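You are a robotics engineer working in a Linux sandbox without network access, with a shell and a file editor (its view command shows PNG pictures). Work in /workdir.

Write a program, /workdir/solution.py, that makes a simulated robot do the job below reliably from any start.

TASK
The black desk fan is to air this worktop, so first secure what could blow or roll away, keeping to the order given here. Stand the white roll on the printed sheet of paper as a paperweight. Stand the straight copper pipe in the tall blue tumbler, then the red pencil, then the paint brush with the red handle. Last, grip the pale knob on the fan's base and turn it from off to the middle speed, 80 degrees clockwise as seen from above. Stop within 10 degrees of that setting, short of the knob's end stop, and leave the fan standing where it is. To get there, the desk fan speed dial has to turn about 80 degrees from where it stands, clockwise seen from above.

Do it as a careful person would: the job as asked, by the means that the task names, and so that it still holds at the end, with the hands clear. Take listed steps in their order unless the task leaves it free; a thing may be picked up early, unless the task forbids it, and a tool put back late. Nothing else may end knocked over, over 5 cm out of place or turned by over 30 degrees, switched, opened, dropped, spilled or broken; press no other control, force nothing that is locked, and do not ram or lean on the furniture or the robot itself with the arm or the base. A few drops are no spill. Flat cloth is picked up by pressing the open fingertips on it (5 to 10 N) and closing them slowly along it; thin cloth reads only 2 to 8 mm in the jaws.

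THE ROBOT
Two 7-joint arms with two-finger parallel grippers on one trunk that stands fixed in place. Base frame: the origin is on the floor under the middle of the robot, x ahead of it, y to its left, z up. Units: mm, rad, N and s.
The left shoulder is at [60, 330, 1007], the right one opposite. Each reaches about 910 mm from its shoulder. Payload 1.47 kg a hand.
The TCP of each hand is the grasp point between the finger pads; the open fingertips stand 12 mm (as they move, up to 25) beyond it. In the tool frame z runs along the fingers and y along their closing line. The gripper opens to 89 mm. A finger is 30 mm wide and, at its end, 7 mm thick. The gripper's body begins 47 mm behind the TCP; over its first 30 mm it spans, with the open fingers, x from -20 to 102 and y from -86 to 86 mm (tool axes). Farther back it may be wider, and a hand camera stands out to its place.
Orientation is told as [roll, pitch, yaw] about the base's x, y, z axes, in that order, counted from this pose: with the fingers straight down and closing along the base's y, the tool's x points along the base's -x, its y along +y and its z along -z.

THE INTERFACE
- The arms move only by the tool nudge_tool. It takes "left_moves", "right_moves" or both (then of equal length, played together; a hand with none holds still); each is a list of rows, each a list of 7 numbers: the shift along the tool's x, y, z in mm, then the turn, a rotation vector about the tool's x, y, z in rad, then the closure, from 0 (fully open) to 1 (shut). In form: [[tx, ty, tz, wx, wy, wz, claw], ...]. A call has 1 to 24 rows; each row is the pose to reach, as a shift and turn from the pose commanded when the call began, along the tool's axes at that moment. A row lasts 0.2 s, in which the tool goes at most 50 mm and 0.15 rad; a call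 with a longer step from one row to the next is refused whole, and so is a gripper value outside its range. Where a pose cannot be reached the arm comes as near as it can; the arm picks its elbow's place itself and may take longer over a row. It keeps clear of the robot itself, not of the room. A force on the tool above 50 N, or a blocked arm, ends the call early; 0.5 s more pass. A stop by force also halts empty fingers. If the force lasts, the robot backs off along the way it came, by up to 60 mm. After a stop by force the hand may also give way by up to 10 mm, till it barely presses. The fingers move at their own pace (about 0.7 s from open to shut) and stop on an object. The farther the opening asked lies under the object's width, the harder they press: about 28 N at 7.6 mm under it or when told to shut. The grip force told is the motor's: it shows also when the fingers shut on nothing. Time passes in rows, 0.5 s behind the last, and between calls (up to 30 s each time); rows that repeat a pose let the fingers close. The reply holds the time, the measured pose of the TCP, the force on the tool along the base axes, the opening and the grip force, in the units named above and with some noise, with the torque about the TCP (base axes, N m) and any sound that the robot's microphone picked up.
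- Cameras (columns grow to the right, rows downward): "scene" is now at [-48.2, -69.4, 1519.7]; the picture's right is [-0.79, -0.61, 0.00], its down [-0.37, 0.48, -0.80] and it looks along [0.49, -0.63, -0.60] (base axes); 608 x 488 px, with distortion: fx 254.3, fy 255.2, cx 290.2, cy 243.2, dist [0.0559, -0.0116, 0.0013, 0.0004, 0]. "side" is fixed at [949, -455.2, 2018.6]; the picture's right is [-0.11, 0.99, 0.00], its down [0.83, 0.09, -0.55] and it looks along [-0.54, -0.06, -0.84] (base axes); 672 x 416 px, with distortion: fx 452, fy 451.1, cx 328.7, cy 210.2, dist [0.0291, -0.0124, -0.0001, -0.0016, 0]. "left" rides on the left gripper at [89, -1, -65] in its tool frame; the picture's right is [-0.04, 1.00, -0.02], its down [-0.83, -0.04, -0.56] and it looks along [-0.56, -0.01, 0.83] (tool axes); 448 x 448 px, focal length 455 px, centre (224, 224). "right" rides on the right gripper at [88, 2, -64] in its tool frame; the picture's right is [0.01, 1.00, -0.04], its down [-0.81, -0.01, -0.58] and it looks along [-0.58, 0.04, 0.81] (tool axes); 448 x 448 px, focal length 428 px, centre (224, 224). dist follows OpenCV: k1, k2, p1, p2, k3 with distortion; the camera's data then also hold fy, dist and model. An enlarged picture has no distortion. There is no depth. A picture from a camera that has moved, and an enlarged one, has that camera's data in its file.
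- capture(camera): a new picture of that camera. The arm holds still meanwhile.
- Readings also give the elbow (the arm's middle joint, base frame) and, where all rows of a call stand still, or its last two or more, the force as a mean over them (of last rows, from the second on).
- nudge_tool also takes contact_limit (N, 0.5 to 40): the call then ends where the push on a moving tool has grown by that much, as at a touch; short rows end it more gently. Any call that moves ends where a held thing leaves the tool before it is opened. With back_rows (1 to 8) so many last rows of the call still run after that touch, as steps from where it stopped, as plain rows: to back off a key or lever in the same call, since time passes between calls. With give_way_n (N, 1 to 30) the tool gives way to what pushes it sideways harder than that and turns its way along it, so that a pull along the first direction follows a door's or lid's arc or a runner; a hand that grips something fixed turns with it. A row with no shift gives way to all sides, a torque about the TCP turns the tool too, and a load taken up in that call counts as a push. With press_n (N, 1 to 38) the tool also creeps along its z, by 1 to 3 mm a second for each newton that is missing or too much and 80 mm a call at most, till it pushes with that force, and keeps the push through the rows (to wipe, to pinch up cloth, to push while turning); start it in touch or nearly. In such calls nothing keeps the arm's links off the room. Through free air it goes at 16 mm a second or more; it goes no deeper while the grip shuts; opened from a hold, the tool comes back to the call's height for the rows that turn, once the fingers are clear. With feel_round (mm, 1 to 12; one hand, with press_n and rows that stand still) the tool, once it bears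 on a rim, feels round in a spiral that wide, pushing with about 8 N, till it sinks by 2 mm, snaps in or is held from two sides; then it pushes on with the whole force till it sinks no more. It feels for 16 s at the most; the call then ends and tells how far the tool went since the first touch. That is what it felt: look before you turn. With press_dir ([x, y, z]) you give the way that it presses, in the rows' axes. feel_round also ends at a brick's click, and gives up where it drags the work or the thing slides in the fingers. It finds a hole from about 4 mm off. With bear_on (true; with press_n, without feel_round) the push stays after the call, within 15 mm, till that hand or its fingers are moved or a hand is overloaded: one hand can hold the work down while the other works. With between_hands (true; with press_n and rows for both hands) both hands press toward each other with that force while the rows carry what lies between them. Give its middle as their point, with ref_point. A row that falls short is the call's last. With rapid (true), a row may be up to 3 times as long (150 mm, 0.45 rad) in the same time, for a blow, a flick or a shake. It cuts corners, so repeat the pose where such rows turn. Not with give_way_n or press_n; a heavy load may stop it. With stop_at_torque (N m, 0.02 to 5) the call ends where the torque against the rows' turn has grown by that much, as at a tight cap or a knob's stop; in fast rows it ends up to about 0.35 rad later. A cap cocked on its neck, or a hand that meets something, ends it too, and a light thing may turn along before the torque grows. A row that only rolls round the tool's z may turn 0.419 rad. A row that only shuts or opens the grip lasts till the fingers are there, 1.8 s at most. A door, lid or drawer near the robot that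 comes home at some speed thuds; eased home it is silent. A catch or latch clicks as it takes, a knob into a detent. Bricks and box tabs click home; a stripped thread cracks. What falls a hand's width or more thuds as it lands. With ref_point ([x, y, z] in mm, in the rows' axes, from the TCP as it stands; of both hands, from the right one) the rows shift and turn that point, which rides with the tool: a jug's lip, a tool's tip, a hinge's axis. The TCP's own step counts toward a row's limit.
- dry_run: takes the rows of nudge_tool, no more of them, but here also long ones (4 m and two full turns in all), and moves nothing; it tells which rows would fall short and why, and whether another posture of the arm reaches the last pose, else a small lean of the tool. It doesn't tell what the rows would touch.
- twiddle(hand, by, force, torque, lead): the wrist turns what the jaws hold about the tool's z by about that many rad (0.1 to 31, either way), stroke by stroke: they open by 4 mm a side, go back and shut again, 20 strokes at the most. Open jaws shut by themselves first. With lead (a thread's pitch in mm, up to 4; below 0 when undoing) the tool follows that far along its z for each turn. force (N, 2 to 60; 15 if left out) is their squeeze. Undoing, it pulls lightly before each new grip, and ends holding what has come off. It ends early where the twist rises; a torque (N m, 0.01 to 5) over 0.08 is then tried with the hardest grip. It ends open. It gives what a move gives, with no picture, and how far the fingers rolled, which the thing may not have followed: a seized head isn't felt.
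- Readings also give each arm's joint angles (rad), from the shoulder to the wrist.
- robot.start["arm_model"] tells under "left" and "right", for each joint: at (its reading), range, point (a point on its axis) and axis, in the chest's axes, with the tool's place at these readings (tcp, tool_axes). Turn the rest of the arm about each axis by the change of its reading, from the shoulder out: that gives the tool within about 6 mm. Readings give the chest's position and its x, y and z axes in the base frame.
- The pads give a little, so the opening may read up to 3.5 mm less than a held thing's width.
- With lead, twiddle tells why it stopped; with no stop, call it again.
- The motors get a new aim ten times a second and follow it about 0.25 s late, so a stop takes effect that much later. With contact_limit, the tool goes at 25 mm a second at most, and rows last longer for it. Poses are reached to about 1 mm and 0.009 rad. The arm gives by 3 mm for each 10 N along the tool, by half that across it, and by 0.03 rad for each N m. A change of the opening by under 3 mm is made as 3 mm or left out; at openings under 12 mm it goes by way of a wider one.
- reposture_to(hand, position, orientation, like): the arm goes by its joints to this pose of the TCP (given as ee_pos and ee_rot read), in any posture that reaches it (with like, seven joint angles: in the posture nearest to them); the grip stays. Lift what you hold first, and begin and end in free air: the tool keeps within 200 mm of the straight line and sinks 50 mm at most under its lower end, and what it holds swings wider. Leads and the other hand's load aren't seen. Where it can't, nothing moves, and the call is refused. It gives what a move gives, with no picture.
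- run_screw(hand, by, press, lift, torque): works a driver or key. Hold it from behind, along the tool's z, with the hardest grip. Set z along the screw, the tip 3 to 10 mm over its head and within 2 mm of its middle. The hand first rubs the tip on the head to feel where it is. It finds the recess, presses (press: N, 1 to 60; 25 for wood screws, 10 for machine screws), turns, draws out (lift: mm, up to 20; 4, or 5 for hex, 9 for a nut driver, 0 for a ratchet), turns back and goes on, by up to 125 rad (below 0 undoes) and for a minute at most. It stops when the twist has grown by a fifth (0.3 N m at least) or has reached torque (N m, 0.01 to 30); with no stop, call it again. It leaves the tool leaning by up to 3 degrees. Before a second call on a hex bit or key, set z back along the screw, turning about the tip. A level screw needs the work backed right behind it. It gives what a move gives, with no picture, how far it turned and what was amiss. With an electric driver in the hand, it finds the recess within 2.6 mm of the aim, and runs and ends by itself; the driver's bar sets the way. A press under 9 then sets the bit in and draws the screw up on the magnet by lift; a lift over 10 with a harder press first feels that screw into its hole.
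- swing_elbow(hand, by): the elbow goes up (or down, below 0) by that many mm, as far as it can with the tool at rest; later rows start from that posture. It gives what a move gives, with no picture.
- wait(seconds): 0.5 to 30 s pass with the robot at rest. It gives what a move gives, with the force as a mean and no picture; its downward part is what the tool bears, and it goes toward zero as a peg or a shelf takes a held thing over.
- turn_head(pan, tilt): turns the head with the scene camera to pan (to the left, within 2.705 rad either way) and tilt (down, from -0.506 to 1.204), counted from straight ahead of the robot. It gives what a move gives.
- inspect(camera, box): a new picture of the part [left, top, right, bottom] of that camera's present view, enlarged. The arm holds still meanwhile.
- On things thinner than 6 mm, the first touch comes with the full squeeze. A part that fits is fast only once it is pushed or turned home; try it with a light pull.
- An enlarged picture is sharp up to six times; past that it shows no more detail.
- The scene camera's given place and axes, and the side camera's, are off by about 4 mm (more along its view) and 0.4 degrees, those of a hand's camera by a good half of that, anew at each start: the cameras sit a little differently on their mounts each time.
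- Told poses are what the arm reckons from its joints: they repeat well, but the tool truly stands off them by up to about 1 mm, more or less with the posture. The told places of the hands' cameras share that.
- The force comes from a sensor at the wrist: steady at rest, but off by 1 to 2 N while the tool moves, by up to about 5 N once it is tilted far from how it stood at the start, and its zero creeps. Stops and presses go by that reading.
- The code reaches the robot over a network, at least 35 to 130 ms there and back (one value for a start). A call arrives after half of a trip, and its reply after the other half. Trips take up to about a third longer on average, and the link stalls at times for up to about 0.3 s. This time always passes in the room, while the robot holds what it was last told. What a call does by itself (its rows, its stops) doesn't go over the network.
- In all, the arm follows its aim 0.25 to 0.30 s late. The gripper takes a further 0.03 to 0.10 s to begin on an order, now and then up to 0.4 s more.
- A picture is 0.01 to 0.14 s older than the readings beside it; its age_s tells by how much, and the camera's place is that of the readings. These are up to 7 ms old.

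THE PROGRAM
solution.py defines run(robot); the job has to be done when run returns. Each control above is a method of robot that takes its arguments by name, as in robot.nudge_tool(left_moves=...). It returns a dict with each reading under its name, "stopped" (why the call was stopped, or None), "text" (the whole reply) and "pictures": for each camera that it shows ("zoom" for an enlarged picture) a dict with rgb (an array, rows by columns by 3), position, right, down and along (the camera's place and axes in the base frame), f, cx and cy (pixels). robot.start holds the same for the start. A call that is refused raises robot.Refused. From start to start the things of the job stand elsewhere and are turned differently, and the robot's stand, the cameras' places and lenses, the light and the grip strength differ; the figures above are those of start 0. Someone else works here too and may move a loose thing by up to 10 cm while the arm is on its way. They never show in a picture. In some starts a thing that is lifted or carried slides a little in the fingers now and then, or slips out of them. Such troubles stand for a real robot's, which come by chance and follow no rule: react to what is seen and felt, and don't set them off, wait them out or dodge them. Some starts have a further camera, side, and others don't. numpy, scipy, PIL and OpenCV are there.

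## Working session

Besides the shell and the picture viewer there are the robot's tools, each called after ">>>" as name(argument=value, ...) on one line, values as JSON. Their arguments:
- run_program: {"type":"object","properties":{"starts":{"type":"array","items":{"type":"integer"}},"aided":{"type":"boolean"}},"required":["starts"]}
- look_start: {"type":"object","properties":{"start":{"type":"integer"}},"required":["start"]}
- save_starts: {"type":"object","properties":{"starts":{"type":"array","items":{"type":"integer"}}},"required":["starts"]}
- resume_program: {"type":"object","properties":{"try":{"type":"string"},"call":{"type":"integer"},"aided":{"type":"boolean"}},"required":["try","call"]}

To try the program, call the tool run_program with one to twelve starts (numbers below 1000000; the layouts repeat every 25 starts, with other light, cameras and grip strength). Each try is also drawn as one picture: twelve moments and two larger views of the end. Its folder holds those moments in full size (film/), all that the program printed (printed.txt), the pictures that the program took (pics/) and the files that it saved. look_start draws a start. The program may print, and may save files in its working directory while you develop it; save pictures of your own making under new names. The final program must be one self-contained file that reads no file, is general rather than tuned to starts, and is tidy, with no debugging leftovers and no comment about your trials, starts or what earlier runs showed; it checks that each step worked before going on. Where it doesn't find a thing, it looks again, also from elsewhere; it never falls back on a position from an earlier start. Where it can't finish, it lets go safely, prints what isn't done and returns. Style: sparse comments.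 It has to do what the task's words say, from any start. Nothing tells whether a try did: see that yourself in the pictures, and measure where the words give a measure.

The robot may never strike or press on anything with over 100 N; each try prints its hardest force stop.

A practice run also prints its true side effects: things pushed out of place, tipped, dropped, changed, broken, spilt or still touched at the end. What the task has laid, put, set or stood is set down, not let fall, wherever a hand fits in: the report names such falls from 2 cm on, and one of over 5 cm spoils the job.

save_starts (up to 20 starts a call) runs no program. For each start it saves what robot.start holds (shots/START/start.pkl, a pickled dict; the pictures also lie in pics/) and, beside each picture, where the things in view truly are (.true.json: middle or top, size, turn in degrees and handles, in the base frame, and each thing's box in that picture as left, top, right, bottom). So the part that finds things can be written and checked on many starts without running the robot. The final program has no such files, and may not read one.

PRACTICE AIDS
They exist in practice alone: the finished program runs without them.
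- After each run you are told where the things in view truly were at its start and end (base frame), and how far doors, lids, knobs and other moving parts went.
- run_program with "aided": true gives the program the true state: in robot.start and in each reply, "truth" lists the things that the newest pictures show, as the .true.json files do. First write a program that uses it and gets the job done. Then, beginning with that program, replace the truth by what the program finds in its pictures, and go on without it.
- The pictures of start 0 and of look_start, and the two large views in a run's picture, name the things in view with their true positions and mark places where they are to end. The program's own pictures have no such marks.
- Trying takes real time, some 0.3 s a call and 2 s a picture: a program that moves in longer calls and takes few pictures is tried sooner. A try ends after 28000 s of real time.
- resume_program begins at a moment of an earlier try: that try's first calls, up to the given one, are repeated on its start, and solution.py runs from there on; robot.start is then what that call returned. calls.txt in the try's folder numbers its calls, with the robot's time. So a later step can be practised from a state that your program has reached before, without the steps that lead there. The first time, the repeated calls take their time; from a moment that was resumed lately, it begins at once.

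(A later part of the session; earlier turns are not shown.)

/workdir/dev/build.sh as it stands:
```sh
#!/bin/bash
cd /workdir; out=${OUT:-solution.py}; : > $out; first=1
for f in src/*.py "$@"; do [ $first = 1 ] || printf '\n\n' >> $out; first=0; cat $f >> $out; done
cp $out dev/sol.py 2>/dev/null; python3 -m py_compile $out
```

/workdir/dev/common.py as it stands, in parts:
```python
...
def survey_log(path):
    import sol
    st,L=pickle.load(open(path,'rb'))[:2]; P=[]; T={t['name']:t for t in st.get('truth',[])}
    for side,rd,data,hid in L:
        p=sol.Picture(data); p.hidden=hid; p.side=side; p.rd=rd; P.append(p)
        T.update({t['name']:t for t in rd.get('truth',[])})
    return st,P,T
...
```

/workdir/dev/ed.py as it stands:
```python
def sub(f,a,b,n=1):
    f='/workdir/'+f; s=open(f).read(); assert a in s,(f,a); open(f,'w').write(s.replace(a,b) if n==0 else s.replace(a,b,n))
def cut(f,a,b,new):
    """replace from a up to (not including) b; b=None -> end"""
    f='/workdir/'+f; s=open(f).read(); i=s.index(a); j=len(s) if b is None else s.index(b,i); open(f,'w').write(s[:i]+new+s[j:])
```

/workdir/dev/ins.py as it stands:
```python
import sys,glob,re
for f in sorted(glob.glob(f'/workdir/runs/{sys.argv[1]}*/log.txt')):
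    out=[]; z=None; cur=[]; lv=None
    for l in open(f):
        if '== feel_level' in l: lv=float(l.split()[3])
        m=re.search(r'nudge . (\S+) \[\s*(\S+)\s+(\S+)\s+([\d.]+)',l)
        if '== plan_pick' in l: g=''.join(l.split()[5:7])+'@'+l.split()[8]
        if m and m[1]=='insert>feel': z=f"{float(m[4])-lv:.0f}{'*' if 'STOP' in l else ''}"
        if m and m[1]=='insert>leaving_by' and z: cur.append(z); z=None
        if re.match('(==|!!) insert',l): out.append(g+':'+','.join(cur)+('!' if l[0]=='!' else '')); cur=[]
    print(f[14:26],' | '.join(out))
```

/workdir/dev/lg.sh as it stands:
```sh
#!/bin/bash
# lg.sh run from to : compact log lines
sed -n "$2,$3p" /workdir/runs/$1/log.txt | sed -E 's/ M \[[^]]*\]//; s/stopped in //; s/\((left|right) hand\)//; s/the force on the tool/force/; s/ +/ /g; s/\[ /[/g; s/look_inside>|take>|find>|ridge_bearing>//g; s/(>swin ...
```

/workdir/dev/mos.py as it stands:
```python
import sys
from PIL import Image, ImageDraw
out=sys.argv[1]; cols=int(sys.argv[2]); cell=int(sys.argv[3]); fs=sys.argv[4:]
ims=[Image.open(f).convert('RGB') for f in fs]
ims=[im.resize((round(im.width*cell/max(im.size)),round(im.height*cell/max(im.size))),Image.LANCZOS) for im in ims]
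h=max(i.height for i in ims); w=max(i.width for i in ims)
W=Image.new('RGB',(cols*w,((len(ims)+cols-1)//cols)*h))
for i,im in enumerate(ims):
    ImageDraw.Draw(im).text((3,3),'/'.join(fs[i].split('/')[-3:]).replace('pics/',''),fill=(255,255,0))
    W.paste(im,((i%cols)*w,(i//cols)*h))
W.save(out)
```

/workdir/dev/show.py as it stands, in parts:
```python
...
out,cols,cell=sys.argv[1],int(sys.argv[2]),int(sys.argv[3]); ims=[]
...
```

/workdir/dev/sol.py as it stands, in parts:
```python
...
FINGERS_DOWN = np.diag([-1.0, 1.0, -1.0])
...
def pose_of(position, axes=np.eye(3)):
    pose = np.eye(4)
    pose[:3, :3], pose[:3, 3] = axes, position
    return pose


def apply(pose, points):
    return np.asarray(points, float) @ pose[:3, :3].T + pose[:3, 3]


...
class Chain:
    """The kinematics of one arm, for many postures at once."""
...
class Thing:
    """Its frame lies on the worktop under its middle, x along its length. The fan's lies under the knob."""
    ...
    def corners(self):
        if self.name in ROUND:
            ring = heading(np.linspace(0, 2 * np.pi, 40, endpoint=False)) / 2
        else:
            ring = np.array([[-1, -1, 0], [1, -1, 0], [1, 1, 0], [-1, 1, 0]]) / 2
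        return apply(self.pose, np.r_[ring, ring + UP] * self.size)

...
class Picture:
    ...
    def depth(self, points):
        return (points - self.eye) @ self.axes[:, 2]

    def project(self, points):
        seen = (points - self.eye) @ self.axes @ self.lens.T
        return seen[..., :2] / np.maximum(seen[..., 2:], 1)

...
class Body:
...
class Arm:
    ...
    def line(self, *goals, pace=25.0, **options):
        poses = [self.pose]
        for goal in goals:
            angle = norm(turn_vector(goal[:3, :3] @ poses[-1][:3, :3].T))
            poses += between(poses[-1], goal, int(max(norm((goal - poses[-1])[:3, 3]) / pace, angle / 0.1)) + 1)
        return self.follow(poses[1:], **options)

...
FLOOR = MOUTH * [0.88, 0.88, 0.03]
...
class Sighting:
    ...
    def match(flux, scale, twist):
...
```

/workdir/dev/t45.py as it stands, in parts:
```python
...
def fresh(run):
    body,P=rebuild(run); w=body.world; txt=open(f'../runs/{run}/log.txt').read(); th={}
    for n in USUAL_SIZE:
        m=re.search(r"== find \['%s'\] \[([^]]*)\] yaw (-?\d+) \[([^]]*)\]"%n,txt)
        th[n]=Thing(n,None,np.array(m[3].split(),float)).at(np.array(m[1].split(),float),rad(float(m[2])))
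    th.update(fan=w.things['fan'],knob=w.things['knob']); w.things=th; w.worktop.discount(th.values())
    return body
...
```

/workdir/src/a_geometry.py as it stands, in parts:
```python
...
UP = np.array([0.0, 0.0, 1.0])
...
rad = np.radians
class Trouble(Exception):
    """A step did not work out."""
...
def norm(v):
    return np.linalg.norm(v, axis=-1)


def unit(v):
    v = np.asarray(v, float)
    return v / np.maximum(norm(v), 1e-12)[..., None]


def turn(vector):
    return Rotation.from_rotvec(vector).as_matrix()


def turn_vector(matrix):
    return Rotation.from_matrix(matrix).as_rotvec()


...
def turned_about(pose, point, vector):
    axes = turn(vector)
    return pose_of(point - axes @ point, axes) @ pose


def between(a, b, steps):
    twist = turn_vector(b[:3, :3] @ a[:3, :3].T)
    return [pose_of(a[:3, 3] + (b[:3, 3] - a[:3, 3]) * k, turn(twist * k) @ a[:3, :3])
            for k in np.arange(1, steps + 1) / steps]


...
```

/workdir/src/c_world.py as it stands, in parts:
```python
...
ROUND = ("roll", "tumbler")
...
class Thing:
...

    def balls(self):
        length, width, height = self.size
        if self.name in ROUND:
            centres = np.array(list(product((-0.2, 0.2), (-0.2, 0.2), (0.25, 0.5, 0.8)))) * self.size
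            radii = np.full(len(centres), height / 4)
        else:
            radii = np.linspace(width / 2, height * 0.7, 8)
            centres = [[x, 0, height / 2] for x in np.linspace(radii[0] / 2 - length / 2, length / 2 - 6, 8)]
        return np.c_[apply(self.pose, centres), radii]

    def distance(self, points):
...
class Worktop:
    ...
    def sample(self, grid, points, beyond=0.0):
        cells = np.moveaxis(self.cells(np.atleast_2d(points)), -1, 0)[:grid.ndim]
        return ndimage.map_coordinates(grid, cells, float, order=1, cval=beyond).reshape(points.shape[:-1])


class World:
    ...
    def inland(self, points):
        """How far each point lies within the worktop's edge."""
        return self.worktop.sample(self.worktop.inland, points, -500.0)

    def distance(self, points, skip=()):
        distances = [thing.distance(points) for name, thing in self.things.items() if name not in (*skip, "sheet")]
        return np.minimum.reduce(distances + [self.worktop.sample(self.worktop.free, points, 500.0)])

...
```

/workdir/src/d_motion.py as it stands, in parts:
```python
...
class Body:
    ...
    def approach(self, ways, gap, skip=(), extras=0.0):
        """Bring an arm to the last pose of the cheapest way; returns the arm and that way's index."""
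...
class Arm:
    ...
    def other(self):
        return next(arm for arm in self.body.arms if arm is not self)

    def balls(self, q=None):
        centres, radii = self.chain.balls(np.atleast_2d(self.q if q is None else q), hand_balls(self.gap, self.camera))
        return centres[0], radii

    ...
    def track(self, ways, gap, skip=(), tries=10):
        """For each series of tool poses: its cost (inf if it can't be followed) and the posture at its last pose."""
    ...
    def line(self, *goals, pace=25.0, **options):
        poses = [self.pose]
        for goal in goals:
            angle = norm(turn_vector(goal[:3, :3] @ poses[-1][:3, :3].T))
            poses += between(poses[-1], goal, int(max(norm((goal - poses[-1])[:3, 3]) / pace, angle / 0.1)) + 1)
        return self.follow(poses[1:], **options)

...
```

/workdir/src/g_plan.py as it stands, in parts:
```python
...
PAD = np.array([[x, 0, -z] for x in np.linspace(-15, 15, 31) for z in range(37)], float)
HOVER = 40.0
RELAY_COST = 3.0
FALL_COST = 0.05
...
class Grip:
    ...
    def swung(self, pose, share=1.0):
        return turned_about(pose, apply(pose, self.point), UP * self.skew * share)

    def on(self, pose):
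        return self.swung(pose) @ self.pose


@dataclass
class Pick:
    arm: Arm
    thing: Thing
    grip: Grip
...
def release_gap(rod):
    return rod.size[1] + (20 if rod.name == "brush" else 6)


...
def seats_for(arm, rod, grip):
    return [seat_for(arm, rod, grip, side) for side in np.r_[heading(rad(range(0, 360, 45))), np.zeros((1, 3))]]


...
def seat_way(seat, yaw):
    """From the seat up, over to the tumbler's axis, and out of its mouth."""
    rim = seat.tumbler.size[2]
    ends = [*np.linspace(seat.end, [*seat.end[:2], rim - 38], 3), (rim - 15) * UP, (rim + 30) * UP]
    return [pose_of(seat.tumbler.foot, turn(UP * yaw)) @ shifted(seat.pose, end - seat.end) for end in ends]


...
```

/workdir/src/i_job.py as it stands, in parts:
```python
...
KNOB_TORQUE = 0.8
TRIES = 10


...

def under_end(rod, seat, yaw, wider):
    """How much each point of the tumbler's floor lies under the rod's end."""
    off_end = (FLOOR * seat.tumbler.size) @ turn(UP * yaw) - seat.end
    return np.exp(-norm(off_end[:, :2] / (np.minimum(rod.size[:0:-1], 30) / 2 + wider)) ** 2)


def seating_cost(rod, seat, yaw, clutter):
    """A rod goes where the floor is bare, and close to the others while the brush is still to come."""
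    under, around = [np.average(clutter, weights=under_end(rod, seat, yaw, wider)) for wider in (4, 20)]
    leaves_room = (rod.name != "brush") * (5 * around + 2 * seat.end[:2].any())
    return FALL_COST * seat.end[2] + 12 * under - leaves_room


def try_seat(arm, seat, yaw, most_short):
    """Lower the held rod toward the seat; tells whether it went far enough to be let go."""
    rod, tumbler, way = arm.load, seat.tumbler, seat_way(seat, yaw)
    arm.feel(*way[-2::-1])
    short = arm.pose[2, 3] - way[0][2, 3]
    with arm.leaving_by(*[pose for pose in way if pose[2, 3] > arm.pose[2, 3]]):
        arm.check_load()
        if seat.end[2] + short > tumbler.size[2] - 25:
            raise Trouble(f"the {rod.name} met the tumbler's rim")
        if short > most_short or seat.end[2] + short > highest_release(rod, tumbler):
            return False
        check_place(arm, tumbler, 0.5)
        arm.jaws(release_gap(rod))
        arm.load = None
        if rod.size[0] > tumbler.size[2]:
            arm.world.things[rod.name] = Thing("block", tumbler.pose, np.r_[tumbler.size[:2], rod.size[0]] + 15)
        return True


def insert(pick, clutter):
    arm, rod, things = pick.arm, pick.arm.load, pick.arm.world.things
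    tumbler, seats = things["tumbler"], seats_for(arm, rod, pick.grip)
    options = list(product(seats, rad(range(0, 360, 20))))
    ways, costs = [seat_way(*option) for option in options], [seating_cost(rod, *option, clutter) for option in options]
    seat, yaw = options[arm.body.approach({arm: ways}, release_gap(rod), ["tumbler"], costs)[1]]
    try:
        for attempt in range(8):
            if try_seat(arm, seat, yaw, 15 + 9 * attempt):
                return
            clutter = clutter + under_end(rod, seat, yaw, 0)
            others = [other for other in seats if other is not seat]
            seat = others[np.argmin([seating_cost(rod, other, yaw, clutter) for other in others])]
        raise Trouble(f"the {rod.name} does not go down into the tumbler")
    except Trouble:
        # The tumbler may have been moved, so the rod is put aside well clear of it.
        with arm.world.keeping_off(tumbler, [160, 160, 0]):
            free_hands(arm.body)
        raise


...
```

```bash
cd /workdir/dev && cat show.py; grep -n 'PIC.*tumbler' ../runs/034_start410/log.txt ../runs/024_start401/log.txt ../runs/023_start339/log.txt | cut -c9-80 | awk '{printf "%s:%s ", substr($1,1,12), $3} END {print ""}'; cat > t46.py <<'E'
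import re,glob
for f in sorted(glob.glob('../runs/0[123]*/log.txt')):
    L=open(f).read().split('\n'); z=None; out=[]; cur=None
    for i,l in enumerate(L):
        m=re.match(r"== find \['(\w+)",l)
        if m: cur=m[1]
        m=re.search(r'\[([^]]*)\] F \[([^]]*)\]',l)
        if not m: continue
        p=list(map(float,m[1].split())); F=list(map(float,m[2].split()))
        if 'grasp>move' in l: f0=F[2]
        if 'grasp>jaws' in l: z=p[2]
        if 'grasp>leaving_by' in l: df=F[2]-f0
        if 'set_down>jaws' in l and cur=='roll' and z: out.append(f'{p[2]-z:.0f}({df:.1f})')
    print(f[17:20],*out,end=' | ')
E
python3 t46.py 2>&1 | tail -3
```

```text
# show.py OUT cols cell run:tagprefix[:k] ...
from common import *
from PIL import Image, ImageDraw
out,cols,cell=sys.argv[1],int(sys.argv[2]),int(sys.argv[3]); ims=[]
for a in sys.argv[4:]:
    run,tag,*k=a.split(':'); st,P,T=survey_log(f'/workdir/runs/{run}/log.pkl')
    Q=[(i,p) for i,p in enumerate(P) if (str(i) in tag.split(',') if tag[0].isdigit() else p.rd['tag'].startswith(tag))]
    if k: Q=[Q[int(j)] for j in k[0].split(",") if int(j)<len(Q)]
    for i,p in Q:
        im=Image.fromarray(p.rgb).resize((cell,cell),Image.LANCZOS); ImageDraw.Draw(im).text((3,3),f'{run} #{i} {p.rd["tag"]}',fill=(255,255,0)); ims.append(im)
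W=Image.new('RGB',(cols*cell,-(-len(ims)//cols)*cell))
for i,im in enumerate(ims): W.paste(im,(i%cols*cell,i//cols*cell))
W.save(out)
034_start410:20 034_start410:25 034_start410:26 034_start410:31 034_start410:32 034_start410:36 034_start410:40 034_start410:45 024_start401:25 024_start401:30 024_start401:31 024_start401:36 024_start401:37 024_start401:41 024_start401:45 024_start401:49 024_start401:53 024_start401:58 024_start401:59 024_start401:60 023_start339:21 023_start339:22 023_start339:27 023_start339:28 023_start339:33 023_start339:34 023_start339:38 023_start339:42 023_start339:47 
201 0(-0.2) | 208 0(-0.7) | 213 -0(-1.1) | 300 0(-1.1) | 301 0(-1.3) | 302 8(-1.5) | 303 -0(-1.1) | 304 1(-0.8) | 305 1(-1.1) | 306 7(-1.0) | 307 6(-1.2) | 308 | 309 0(-1.3) | 310 1(-1.5) | 313 0(-1.2) 1(-1.5) | 311 -1(-1.5) | 312 0(-2.3) | 314 | 315 1(-1.3) | 316 -0(-0.8) | 317 0(-1.2) | 318 0(-1.3) | 319 0(-1.3) 0(-1.1) | 320 -0(-0.9) | 321 6(-0.9) | 322 0(-0.7) | 323 0(-1.0) | 300 21(-1.2) 38(-1.1) | 303 20(-1.3) 79(-1.3) 34(-1.0) | 305 21(-1.0) 81(-1.0) | 308 21(-0.8) 81(-0.8) | 314 18(-1.1) 78(-1.1) | 318 20(-1.1) 79(-1.1) | 319 17(-0.8) 78(-0.8) 34(-1.8) 0(-2.0) | 322 20(-1.1) 80(-1.1) 36(-0.9) | 305 23(0.2) 83(0.2) 33(-1.3) | 308 20(-0.7) 79(-0.7) -0(-0.2) | 311 17(-0.5) 77(-0.5) -0(-0.8) | 313 14(-0.4) 73(-0.4) -0(-1.3) | 316 16(-1.3) 76(-1.3) 0(-1.2) | 318 19(-0.9) 79(-0.9) 35(-1.2) | 324 0(-1.4) | 326 1(-1.3) | 327 -0(-1.2) | 328 -0(-1.3) | 329 0(-0.9) | 331 0(-1.2) | 332 0(-1.2) | 333 2(-1.1) | 334 -0(-0.7) | 338 1(-1.2) | 339 3(-1.1) | 346 0(-0.9) | 400 -0(-1.4) | 401 0(-1.2) | 402 -0(-1.3) | 403 0(-1.4) | 404 1(-1.3) | 405 -0(-0.9) | 406 0(-0.9) | 407 1(-1.4) | 408 -0(-1.7) | 409 | 410 | 411 41(1.6) | 406 -0(-0.7) | 408 0(-0.7) | 409 0(-1.4) | 410 44(1.1) | 
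```

```bash
cd /workdir/dev && cat > crop.py <<'E'
# crop.py OUT cols run:i,j ... : centre crops, brightened
from common import *
from PIL import Image, ImageDraw
out,cols=sys.argv[1],int(sys.argv[2]); ims=[]; cell=280
for a in sys.argv[3:]:
    run,idx=a.split(':'); st,P,T=survey_log(f'/workdir/runs/{run}/log.pkl')
    for i in map(int,idx.split(',')):
        r=int(P[i].f*0.2); im=Image.fromarray(np.uint8(255*(P[i].rgb[224-r:224+r,224-r:224+r]/255)**0.55)).resize((cell,cell),Image.LANCZOS); ImageDraw.Draw(im).text((3,3),f'{run[-3:]} #{i}',fill=(255,255,0)); ims.append(im)
W=Image.new('RGB',(cols*cell,-(-len(ims)//cols)*cell))
for i,im in enumerate(ims): W.paste(im,(i%cols*cell,i//cols*cell))
W.save(out)
E
python3 crop.py /tmp/m.png 4 034_start410:26,36,40,45 024_start401:41,45,49,53 023_start339:34,38,42,47
```

```text
(no output)
```

View /tmp/m.png

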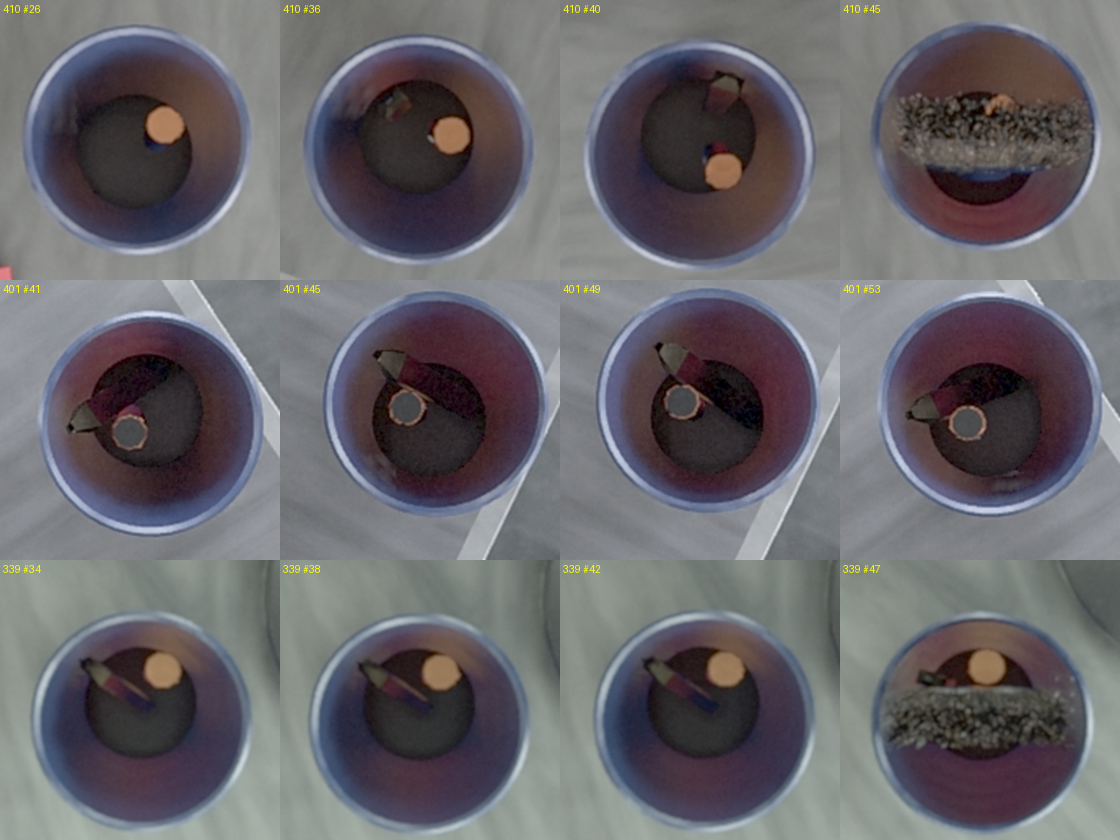

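```bash
cd /workdir/dev && python3 ins.py 023; python3 ins.py 020; grep -n 'TROUBLE\|== plan' ../runs/023_start339/log.txt | cut -c1-120; cat x_one.py; ls ../runs/034_start410/film ../runs/023_start339/film ../runs/024_start401/film | tr '\n' ' '
```

```text
023_start324 45u@48:181 | 45u@52:220 | 0d@-69:293*,310*,291*,210
023_start326 30u@47:188 | 45u@51:219 | 0d@-68:209
023_start327 15u@46:188 | 30u@50:210 | 0d@-65:204
023_start328 60u@45:164 | 45u@48:207 | 15u@-64:200
023_start329 15u@42:175 | 15u@-45:191 | 30u@-60:193
023_start331 45u@48:179 | 30u@51:190 | 15u@-70:205
023_start332 15u@50:202 | 45u@54:191 | 0d@-72:219
023_start333 30u@46:182 | 45u@50:213 | 15u@-66:284*,300*,286*,207
023_start334 0d@-43:182 | 60u@46:159 | 30u@-39:193
023_start338 60u@-44:163 | 45u@47:170 | 0d@-64:195
023_start339 30u@47:188 | 30u@-51:217 | 30u@-68:311*,390! | 0d@-68:306*,306*,303*,307*,305*,303*,277*,304*! | 0d@-69:208
023_start346 45u@-49:187 | 45u@53:190 | 45u@-71:219
020_start311 45u@47:180 | 45u@51:183 | 15u@-68:206
020_start312 0d@-43:185 | 45u@47:170 | 0d@-64:192
020_start314 
020_start315 45u@46:175 | 30u@50:183 | 15d@-68:201
020_start316 45u@48:184 | 15u@-52:199! | 45u@-52:186 | 15u@-71:209! | 15u@-69:270*,211
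020_start317 30u@48:189 | 45u@52:186 | 0d@-70:321*,321*,302*,324*,209
020_start318 15u@42:173 | 45u@-45:171 | 0d@-60:248*,257*,185
020_start319 45u@44:169 | 45u@-47:171 | 0d@-65:193
020_start320 45u@-50:185 | 30u@54:195 | 30u@-73:! | 30u@-72:252*,323*,246*
020_start321 45u@-49:186 | 45u@52:188 | 0d@-71:! | 0d@-72:213
020_start322 45u@-45:174 | 45u@49:176 | 15u@-65:204
020_start323 0d@49:203 | 45u@52:187 | 15u@-70:215
60:== plan_pick [] left tilt 80 u along 0 skew 0.0 open 89 cost 2.9  cpu1
106:== plan_pick [] right tilt 30 u along 47 skew 0.0 open 40 cost 4.1  cpu2
141:== plan_pick [] right tilt 30 u along -51 skew 0.0 open 41 cost 3.9  cpu2
180:== plan_pick [] left tilt 30 u along -68 skew 0.0 open 78 cost 2.0  cpu4
214:TROUBLE Trouble the brush met the tumbler's rim 
224:== plan_pick [] left tilt 0 d along -68 skew 0.0 open 79 cost 1.9  cpu4
276:TROUBLE Trouble the brush does not go down into the tumbler 
286:== plan_pick [] left tilt 0 d along -69 skew 0.0 open 79 cost 1.7  cpu3
SIDE='right'; GOAL=[-0.26659463430300145, -0.7313727588725448, -0.15578559300698316, 2.4252690924387976, -1.8849058063046942, 1.4047540130404108, 1.7348250583744784]
def run(robot):
    ch=Chain(robot.start,SIDE); S=dict(robot.start); out=[]
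    def go(q,tag=''):
        T=ch.pose(q); a=np.array(S[SIDE+'_joint angles']); t=S['t']
        try: r=robot.reposture_to(hand=SIDE,position=T[:3,3].tolist(),orientation=roll_pitch_yaw(T[:3,:3]),like=q.tolist())
        except robot.Refused as e: out.append(tag+' REF'); return False
        S.update(r); b=np.array(S[SIDE+'_joint angles'])
        out.append(f"{tag} ex {S['t']-t-0.85-1.1*np.abs(a-b).max():.1f} dev {np.abs(b-q).max():.2f} {(r['stopped'] or '')[:50]}"); return True
    a,b=np.array(S[SIDE+'_joint angles']),np.array(GOAL)
    for k in range(14):
        if go(b,'ab'): go(a,'ba')
    print(' | '.join(out))
../runs/023_start339/film: 00_0s.png 01_24s.png 02_60s.png 03_89s.png 04_117s.png 05_151s.png 06_182s.png 07_230s.png 08_286s.png 09_360s.png 10_447s.png 11_538s.png  ../runs/024_start401/film: 00_0s.png 01_24s.png 02_66s.png 03_91s.png 04_131s.png 05_167s.png 06_238s.png 07_303s.png 08_422s.png 09_525s.png 10_688s.png 11_736s.png  ../runs/034_start410/film: 00_0s.png 01_23s.png 02_65s.png 03_90s.png 04_117s.png 05_146s.png 06_205s.png 07_258s.png 08_324s.png 09_408s.png 10_562s.png 11_643s.png 
```

```bash
cd /workdir/dev && ./lg.sh 023_start339 180 276 140 | grep -v 'repos\|PIC\|share'; python3 - <<'E'
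import pickle
D=pickle.load(open('/workdir/runs/023_start339/log.pkl','rb')); print(D[0]['pictures'].keys())
E
```

```text
== plan_pick [] left tilt 30 u along -68 skew 0.0 open 78 cost 2.0 cpu4
 139 t257.6 nudge l grasp>jaws [728.3 133.8 1156.5] F [0. 0.4 0.8] g 78.0 
 142 t260.6 nudge l grasp>move [749.3 91.7 994.2] F [0.2 0.3 0.6] g 78.0 
 144 t263.2 nudge l grasp>lower>feel [749.4 91.7 954.5] F [0.1 0.4 1. ] g 78.0 
 145 t265.6 nudge l grasp>lower>feel [749. 91.5 948.9] F [0.2 0.3 2.1] g 78.0 STOP row 9 : force changed by as much as was asked; the c 
 146 t266.4 nudge l grasp>move [748.5 91.4 954.7] F [0. 0.2 0.7] g 78.0 
 147 t268.1 nudge l grasp>jaws [748.6 91.3 954.9] F [0.1 0.2 0.8] g 52.3 
 148 t269.3 nudge l grasp>leaving_by [749.6 91.5 994.1] F [0.2 0.1 -0.1] g 52.3 
== grasp [] cpu0
 152 t280.4 nudge l insert>feel [607.2 -234.4 1238.3] F [-0.3 0.9 1. ] g 52.3 STOP row 23 : force changed by as much as was asked; the 
 153 t282.7 nudge l insert>leaving_by [608.1 -224.6 1327.1] F [-0.3 0.8 0.1] g 52.3 
 154 t284.1 nudge l insert>feel [608.6 -228.9 1317.8] F [-0.2 0.8 -0.2] g 52.3 
 155 t285.0 nudge l insert>leaving_by [608.7 -229. 1317.9] F [-0.4 0.8 0. ] g 52.3 
 156 t286.2 nudge l insert>free_hands>jaws [608.7 -228.9 1318. ] F [-0.3 0.8 -0.1] g 52.3 
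 160 t293.1 nudge l insert>free_hands>set_down>lower>feel [604.8 197.8 962.4] F [0.4 -0.4 1. ] g 51.6 
 161 t295.4 nudge l insert>free_hands>set_down>lower>feel [604.1 196.3 955.5] F [0.7 -0.5 1.9] g 51.6 STOP row 9 : force changed by as much 
 162 t296.9 nudge l insert>free_hands>set_down>jaws [604.6 197.6 955.5] F [0.5 -0.4 1. ] g 78.0 
 163 t299.3 nudge l insert>free_hands>set_down>leaving_by [604.3 158.8 1058.4] F [0.5 -0.3 0.9] g 78.0 
== set_down [] cpu0
== free_hands [] cpu1
!! insert [] Trouble the brush met the tumbler's rim
TROUBLE Trouble the brush met the tumbler's rim 
== free_hands [] cpu0
== find ['tumbler'] [616.8 -251.3 927.4] yaw 0 [76.1 76.1 187.6] cpu0
== find ['brush'] [606. 271.4 927.4] yaw 89 [225.1 52.8 17. ] cpu1
== plan_pick [] left tilt 0 d along -68 skew 0.0 open 79 cost 1.9 cpu4
 175 t320.3 nudge l grasp>move [605.4 203.6 989.6] F [0.4 0.1 0.7] g 78.0 
 177 t322.9 nudge l grasp>lower>feel [604.8 203.6 948. ] F [0.2 0.1 0.6] g 78.0 
 178 t325.2 nudge l grasp>lower>feel [605.9 203.4 943.8] F [-0.6 0.2 2.1] g 78.0 STOP row 8 : force changed by as much as was asked; the c 
 179 t326.2 nudge l grasp>move [604.8 204.3 950.6] F [0.2 0. 0.7] g 78.0 
 180 t327.8 nudge l grasp>jaws [604.9 204.2 950.8] F [0.4 0.1 0.6] g 52.8 
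 181 t329.0 nudge l grasp>leaving_by [605.3 204. 988.8] F [0.3 0.1 0. ] g 52.8 
== grasp [] cpu0
 187 t344.0 nudge l insert>feel [606.1 -241.5 1233.8] F [-0.3 0.9 1.7] g 52.3 STOP row 23 : force changed by as much as was asked; the 
 188 t346.3 nudge l insert>leaving_by [617.6 -253.4 1325. ] F [-0.2 0.6 0.5] g 52.3 
 189 t351.7 nudge l insert>feel [605.3 -241.9 1233.6] F [-0.3 0.9 2. ] g 52.3 STOP row 24 : force changed by as much as was asked; the 
 190 t353.9 nudge l insert>leaving_by [619. -244.8 1325.3] F [-0.1 0.9 0.4] g 52.3 
 191 t359.5 nudge l insert>feel [606.1 -243. 1230.9] F [-0.4 1.3 2.2] g 52.3 STOP row 24 : force changed by as much as was asked; the 
 192 t361.8 nudge l insert>leaving_by [602.6 -231.7 1323.5] F [-0.4 1. 0.4] g 52.3 
 193 t367.1 nudge l insert>feel [606.4 -242.2 1234. ] F [-0.1 0.9 1.6] g 52.3 STOP row 24 : force changed by as much as was asked; the 
 194 t369.4 nudge l insert>leaving_by [617.8 -252.6 1325. ] F [-0.1 0.8 0.6] g 52.3 
 195 t374.6 nudge l insert>feel [605.1 -242.7 1232.3] F [-0.4 1.1 2.2] g 52.3 STOP row 23 : force changed by as much as was asked; the 
 196 t377.0 nudge l insert>leaving_by [613.3 -235.3 1324.5] F [0.2 0.8 0.3] g 52.3 
 197 t382.3 nudge l insert>feel [607. -242.9 1230.7] F [-0.6 1.1 2. ] g 52.3 STOP row 24 : force changed by as much as was asked; the 
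 198 t384.6 nudge l insert>leaving_by [596. -234.2 1323.7] F [-0.2 1. 0.9] g 52.3 
 199 t390.0 nudge l insert>feel [605.8 -242.3 1220.2] F [-0.1 0.9 0.1] g 52.3 
 200 t391.8 nudge l insert>feel [605.7 -242.4 1204.4] F [-0.4 0.6 2. ] g 52.3 STOP row 6 : force changed by as much as was asked; the c 
 201 t394.5 nudge l insert>leaving_by [610.8 -253.3 1324.9] F [-0.2 0.7 0.3] g 52.3 
 202 t400.1 nudge l insert>feel [606.3 -241.9 1231.6] F [-0.2 0.9 1.6] g 52.3 STOP row 24 : force changed by as much as was asked; the 
 203 t402.6 nudge l insert>leaving_by [594.3 -242.1 1324.3] F [-0.6 0.6 0.2] g 52.3 
 204 t403.9 nudge l insert>free_hands>jaws [595. -241.7 1323.8] F [-0.2 0.9 0.6] g 52.3 
 209 t414.4 nudge l insert>free_hands>set_down>lower>feel [570.3 77.3 956.4] F [0.6 0.2 0.5] g 52.3 
 210 t416.6 nudge l insert>free_hands>set_down>lower>feel [570.9 76.8 951.3] F [0.2 0.4 1. ] g 52.3 STOP row 8 : force changed by as much as
 211 t418.2 nudge l insert>free_hands>set_down>jaws [571. 76.8 951.4] F [0.4 0.2 0.4] g 78.7 
 212 t420.6 nudge l insert>free_hands>set_down>leaving_by [570.2 77.2 1064.2] F [0.2 0.2 0.4] g 78.7 
== set_down [] cpu0
== free_hands [] cpu1
!! insert [] Trouble the brush does not go down into the tumbler
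TROUBLE Trouble the brush does not go down into the tumbler 
dict_keys(['scene', 'right', 'left', 'side'])
```

```bash
cd /workdir/dev && python3 mos.py /tmp/m.png 2 640 ../runs/034_start410/film/09_408s.png ../runs/024_start401/film/08_422s.png ../runs/024_start401/film/09_525s.png ../runs/023_start339/film/09_360s.png
```

```text
(no output)
```

View /tmp/m.png

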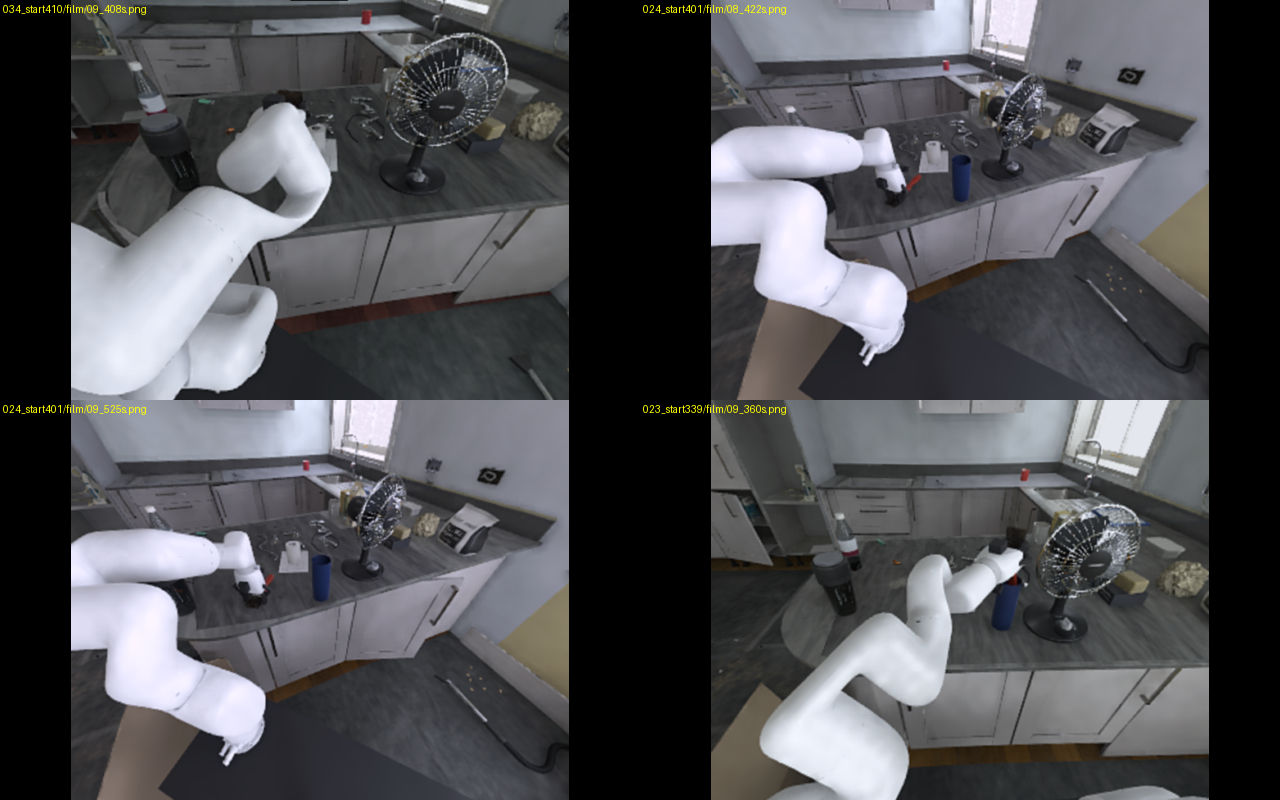

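```bash
cd /workdir/dev && python3 - <<'E'
import pickle,numpy as np
D=pickle.load(open('/workdir/runs/023_start339/log.pkl','rb')); C=D[3]
ld=C[186][3][0]
open('x_one.py','w').write(f'''import pickle
LOAD=Thing('brush',np.array({ld[2].tolist()}),np.array({ld[3].tolist()}))
QS={[C[k-1][2]['left'][0] for k in (187,188,189)]}
def run(robot):
    body=Body.__new__(Body); ch=Chain(ST,'left') if False else None
    S=dict(robot.start); out=[]
    def pose(): return pose_of(S['left_ee_pos'],Rotation.from_euler("xyz",S['left_ee_rot']).as_matrix() @ FINGERS_DOWN)
    def snap():
        T=pose(); c=apply(T,LOAD.middle)
        for cam in ('scene','side'):
            p=Picture(robot.capture(camera=cam)['pictures'][cam]); x,y=p.project(c); r=170*p.f/p.depth(c)
            out.append((robot.inspect(camera=cam,box=[int(x-r),int(y-r),int(x+r),int(y+r)])['pictures']['zoom'],apply(T,LOAD.corners()),T))
        out.append((robot.capture(camera='left')['pictures']['left'],apply(T,LOAD.corners()),T))
    snap()
    pickle.dump(out,open('snap.pkl','wb'))
''')
E
sed -n '184,188p' ../runs/023_start339/calls.txt | cut -c1-120; ./build.sh dev/x_one.py
```

```text
184 334.0 s reposture_to
185 336.5 s reposture_to
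186 338.9 s reposture_to
187 344.0 s nudge_tool
188 346.3 s nudge_tool
```

>>> resume_program(try="023_start339", call=186)

```text
start 339: the program ran to its end; ended at 339 s after 5 calls; force stops 0; side effects: brush is still touched; picture: runs/035_start339/film.png
truly, at the start (base frame, mm): masking film roll middle [810.0, 182.0, 977.0], turned 90.0 degrees; delivery note middle [827.0, -141.0, 927.0], its own corners [[757.0, -27.0, 927.0], [697.0, -168.0, 927.0], [896.0, -254.0, 928.0], [957.0, -114.0, 927.0]], 100% lying open; copper pipe offcut middle [644.0, 107.0, 935.0], turned 66.0 degrees; tall tumbler middle [615.0, -250.0, 1020.0], turned -158.0 degrees; carpenters pencil middle [490.0, 124.0, 931.0], turned -66.0 degrees; paint brush middle [820.0, 87.0, 936.0], turned 177.0 degrees; desk fan speed dial middle [545.0, -444.0, 976.0], turned to 0.0 degrees (shut 0.0, open 120.0); desk fan vanes middle [575.0, -443.0, 1201.0], turned to 0.0 degrees (shut 0.0, open 180.0)
truly, at the end (base frame, mm): masking film roll middle [802.0, -131.0, 977.0], turned 34.0 degrees; delivery note middle [827.0, -141.0, 927.0], its own corners [[758.0, -27.0, 927.0], [697.0, -168.0, 927.0], [896.0, -254.0, 928.0], [957.0, -114.0, 927.0]], 100% lying open; tall tumbler middle [615.0, -250.0, 1020.0], turned -158.0 degrees; paint brush middle [630.0, -262.0, 1259.0], turned 143.0 degrees; desk fan speed dial middle [545.0, -444.0, 976.0], turned to 0.0 degrees (shut 0.0, open 120.0); desk fan vanes middle [575.0, -443.0, 1201.0], turned to 0.0 degrees (shut 0.0, open 180.0); desk fan middle [618.0, -442.0, 1133.0], turned -88.0 degrees
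truly, parts that move: desk fan speed dial turns from 0 (shut) to 120 (open) degrees: 0 at the start, 0 to 0 on the way, 0 at the end; desk fan vanes turns from 0 (shut) to 180 (open) degrees: 0 at the start, 0 to 0 on the way, 0 at the end; shallow glass cupboard door turns from 0 (shut) to 100 (open) degrees: 0 at the start, 0 to 0 on the way, 0 at the end
```

```bash
cd /workdir/dev && ./build.sh dev/x_log.py; cat > snap.py <<'E'
from common import *
from sol import *
from PIL import Image, ImageDraw
out=pickle.load(open(f'/workdir/runs/{sys.argv[1]}/snap.pkl','rb')); ims=[]
for d,C,T in out:
    p=Picture(d); im=Image.fromarray(np.uint8(255*(p.rgb/255)**0.6)); D=ImageDraw.Draw(im); P=p.project(C)
    for a,b in[(0,1),(1,2),(2,3),(3,0),(4,5),(5,6),(6,7),(7,4),(0,4),(1,5),(2,6),(3,7)]: D.line([*P[a],*P[b]],fill=(0,255,0))
    ims.append(im.resize((440,440))); print(C.mean(0),T[:3,3],T[:3,2])
W=Image.new('RGB',(1320,440*(len(ims)//3)))
for i,im in enumerate(ims): W.paste(im,(i%3*440,i//3*440))
W.save('/tmp/m.png')
E
python3 snap.py 035_start339
```

```text
[ 624.2 -257.2 1257.3] [ 617.4 -251.9 1325.7] [ 0.8 -0.6 -0.1]
[ 624.2 -257.2 1257.3] [ 617.4 -251.9 1325.7] [ 0.8 -0.6 -0.1]
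[ 624.2 -257.2 1257.3] [ 617.4 -251.9 1325.7] [ 0.8 -0.6 -0.1]
```

View /tmp/m.png

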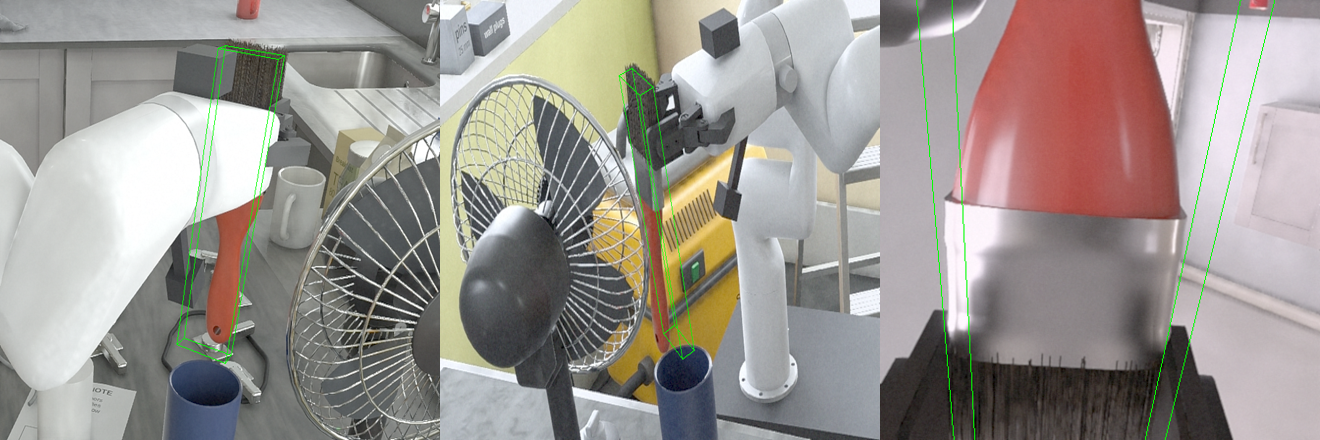

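```bash
cd /workdir/dev
python3 - <<'E'
from ed import *
sub('src/g_plan.py','HOVER = 40.0','HOVER = 55.0')
sub('src/g_plan.py','''        return self.swung(pose) @ self.pose

''','''        return self.swung(pose) @ self.pose

    def sagged(self, angle):
        """The grip after the thing's long end has sunk between the pads."""
        return replace(self, pose=turned_about(self.pose, self.point, angle * unit(np.cross(UP, self.point))))

''')
sub('src/c_world.py','''    def balls(self):
        length, width, height = self.size
        if self.name in ROUND:
            centres = np.array(list(product((-0.2, 0.2), (-0.2, 0.2), (0.25, 0.5, 0.8)))) * self.size
''','''    def balls(self):
        """Balls round it as a load. Those of the roll also cover where it would hang if it slid down."""
        length, width, height = self.size
        if self.name in ROUND:
            centres = np.array(list(product((-0.2, 0.2), (-0.2, 0.2), (-0.2, 0.15, 0.5, 0.8)))) * self.size
''')
cut('src/i_job.py','def under_end(','def try_seat(','''def seating_cost(rod, seat, yaw, clutter):
    """A rod goes where the floor is bare, and close to the others while the brush is still to come."""
    off_end = ((FLOOR * seat.tumbler.size) @ turn(UP * yaw) - seat.end)[:, :2]
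    extent = np.minimum(rod.size[:0:-1], 30) / 2
    under, around = [np.average(clutter, weights=np.exp(-norm(off_end / (extent + wider)) ** 2)) for wider in (4, 20)]
    leaves_room = (rod.name != "brush") * (5 * around + 2 * seat.end[:2].any())
    return FALL_COST * seat.end[2] + 12 * under - leaves_room


def seats_in_turn(pick, seat, yaw, clutter):
    """That seat, then others within reach and unlike those before; some allow for the rod having sagged in the grip."""
    arm, rod = pick.arm, pick.arm.load
    seats = [other for sag in (0, SAG) for other in seats_for(arm, rod, pick.grip.sagged(sag))]
    costs = arm.track([seat_way(other, yaw) for other in seats], release_gap(rod), ["tumbler"], tries=1)[0]
    costs += [seating_cost(rod, other, yaw, clutter) for other in seats]
    yield seat
    for _ in range(min(7, np.isfinite(costs).sum())):
        costs += [12 * np.exp(-(angle_between(other.pose, seat.pose) / rad(2.5)) ** 2) for other in seats]
        seat = seats[np.argmin(costs)]
        yield seat


''')
cut('src/i_job.py','def insert(pick, clutter):','    except Trouble:\n        # The tumbler','''def insert(pick, clutter):
    arm, rod, tumbler = pick.arm, pick.arm.load, pick.arm.world.things["tumbler"]
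    options = list(product(seats_for(arm, rod, pick.grip), rad(range(0, 360, 20))))
    ways, costs = [seat_way(*option) for option in options], [seating_cost(rod, *option, clutter) for option in options]
    best, yaw = options[arm.body.approach({arm: ways}, release_gap(rod), ["tumbler"], costs)[1]]
    try:
        for attempt, seat in enumerate(seats_in_turn(pick, best, yaw, clutter)):
            if try_seat(arm, seat, yaw, 15 + 9 * attempt):
                return
        raise Trouble(f"the {rod.name} does not go down into the tumbler")
''')
sub('src/i_job.py','TRIES = 10\n','SAG = rad(4.5)\nTRIES = 10\n')
sub('src/a_geometry.py','def between(a, b, steps):','''def angle_between(a, b):
    return norm(turn_vector(b[:3, :3] @ a[:3, :3].T))


def between(a, b, steps):''')
sub('src/d_motion.py','''            angle = norm(turn_vector(goal[:3, :3] @ poses[-1][:3, :3].T))
            poses += between(poses[-1], goal, int(max(norm((goal - poses[-1])[:3, 3]) / pace, angle / 0.1)) + 1)
''','''            steps = max(norm((goal - poses[-1])[:3, 3]) / pace, angle_between(poses[-1], goal) / 0.1)
            poses += between(poses[-1], goal, int(steps) + 1)
''')
E
./build.sh dev/x_log.py
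cat > t47.py <<'E'
from t45 import *
from PIL import Image, ImageDraw
ims=[]
for f in sorted(glob.glob('/tmp/noplan_*')):
    run,name,kind,things=pickle.load(open(f,'rb')); body=fresh(run); w=body.world; w.things=things; wt=w.worktop
    c=things[name].middle; s=min(w.shoulders,key=lambda s:norm(s-c)); o=(c*0.65+s*0.35)
    g=np.dstack([*np.meshgrid(o[0]+np.linspace(600,-600,400),o[1]+np.linspace(600,-600,400),indexing='ij'),np.full((400,400),w.level)])
    img=np.zeros((400,400,3),np.uint8); img[w.inland(g)>0]=70; H=wt.sample(wt.heights,g); h=H>30; img[h]=np.c_[np.clip(H[h]*0.6+80,0,255),np.zeros((h.sum(),2))]
    for n,t in sorted(things.items(),key=lambda x:x[0]!='sheet'): img[np.minimum(t.distance(g+0.2*UP),t.distance(g+30*UP))<2]=(200,200,200) if n=='sheet' else (255,255,0) if n==name else (0,120,255)
    for s in w.shoulders: img[norm((g-s)[...,:2])<12]=(0,255,0)
    im=Image.fromarray(img); ImageDraw.Draw(im).text((3,3),f'{f[12:]} {name} {kind}'); ims.append(im)
W=Image.new('RGB',(1200,400*-(-len(ims)//3)))
for i,im in enumerate(ims): W.paste(im,(i%3*400,i//3*400))
W.save('/tmp/m.png')
E
python3 t47.py
```

```text
(no output)
```

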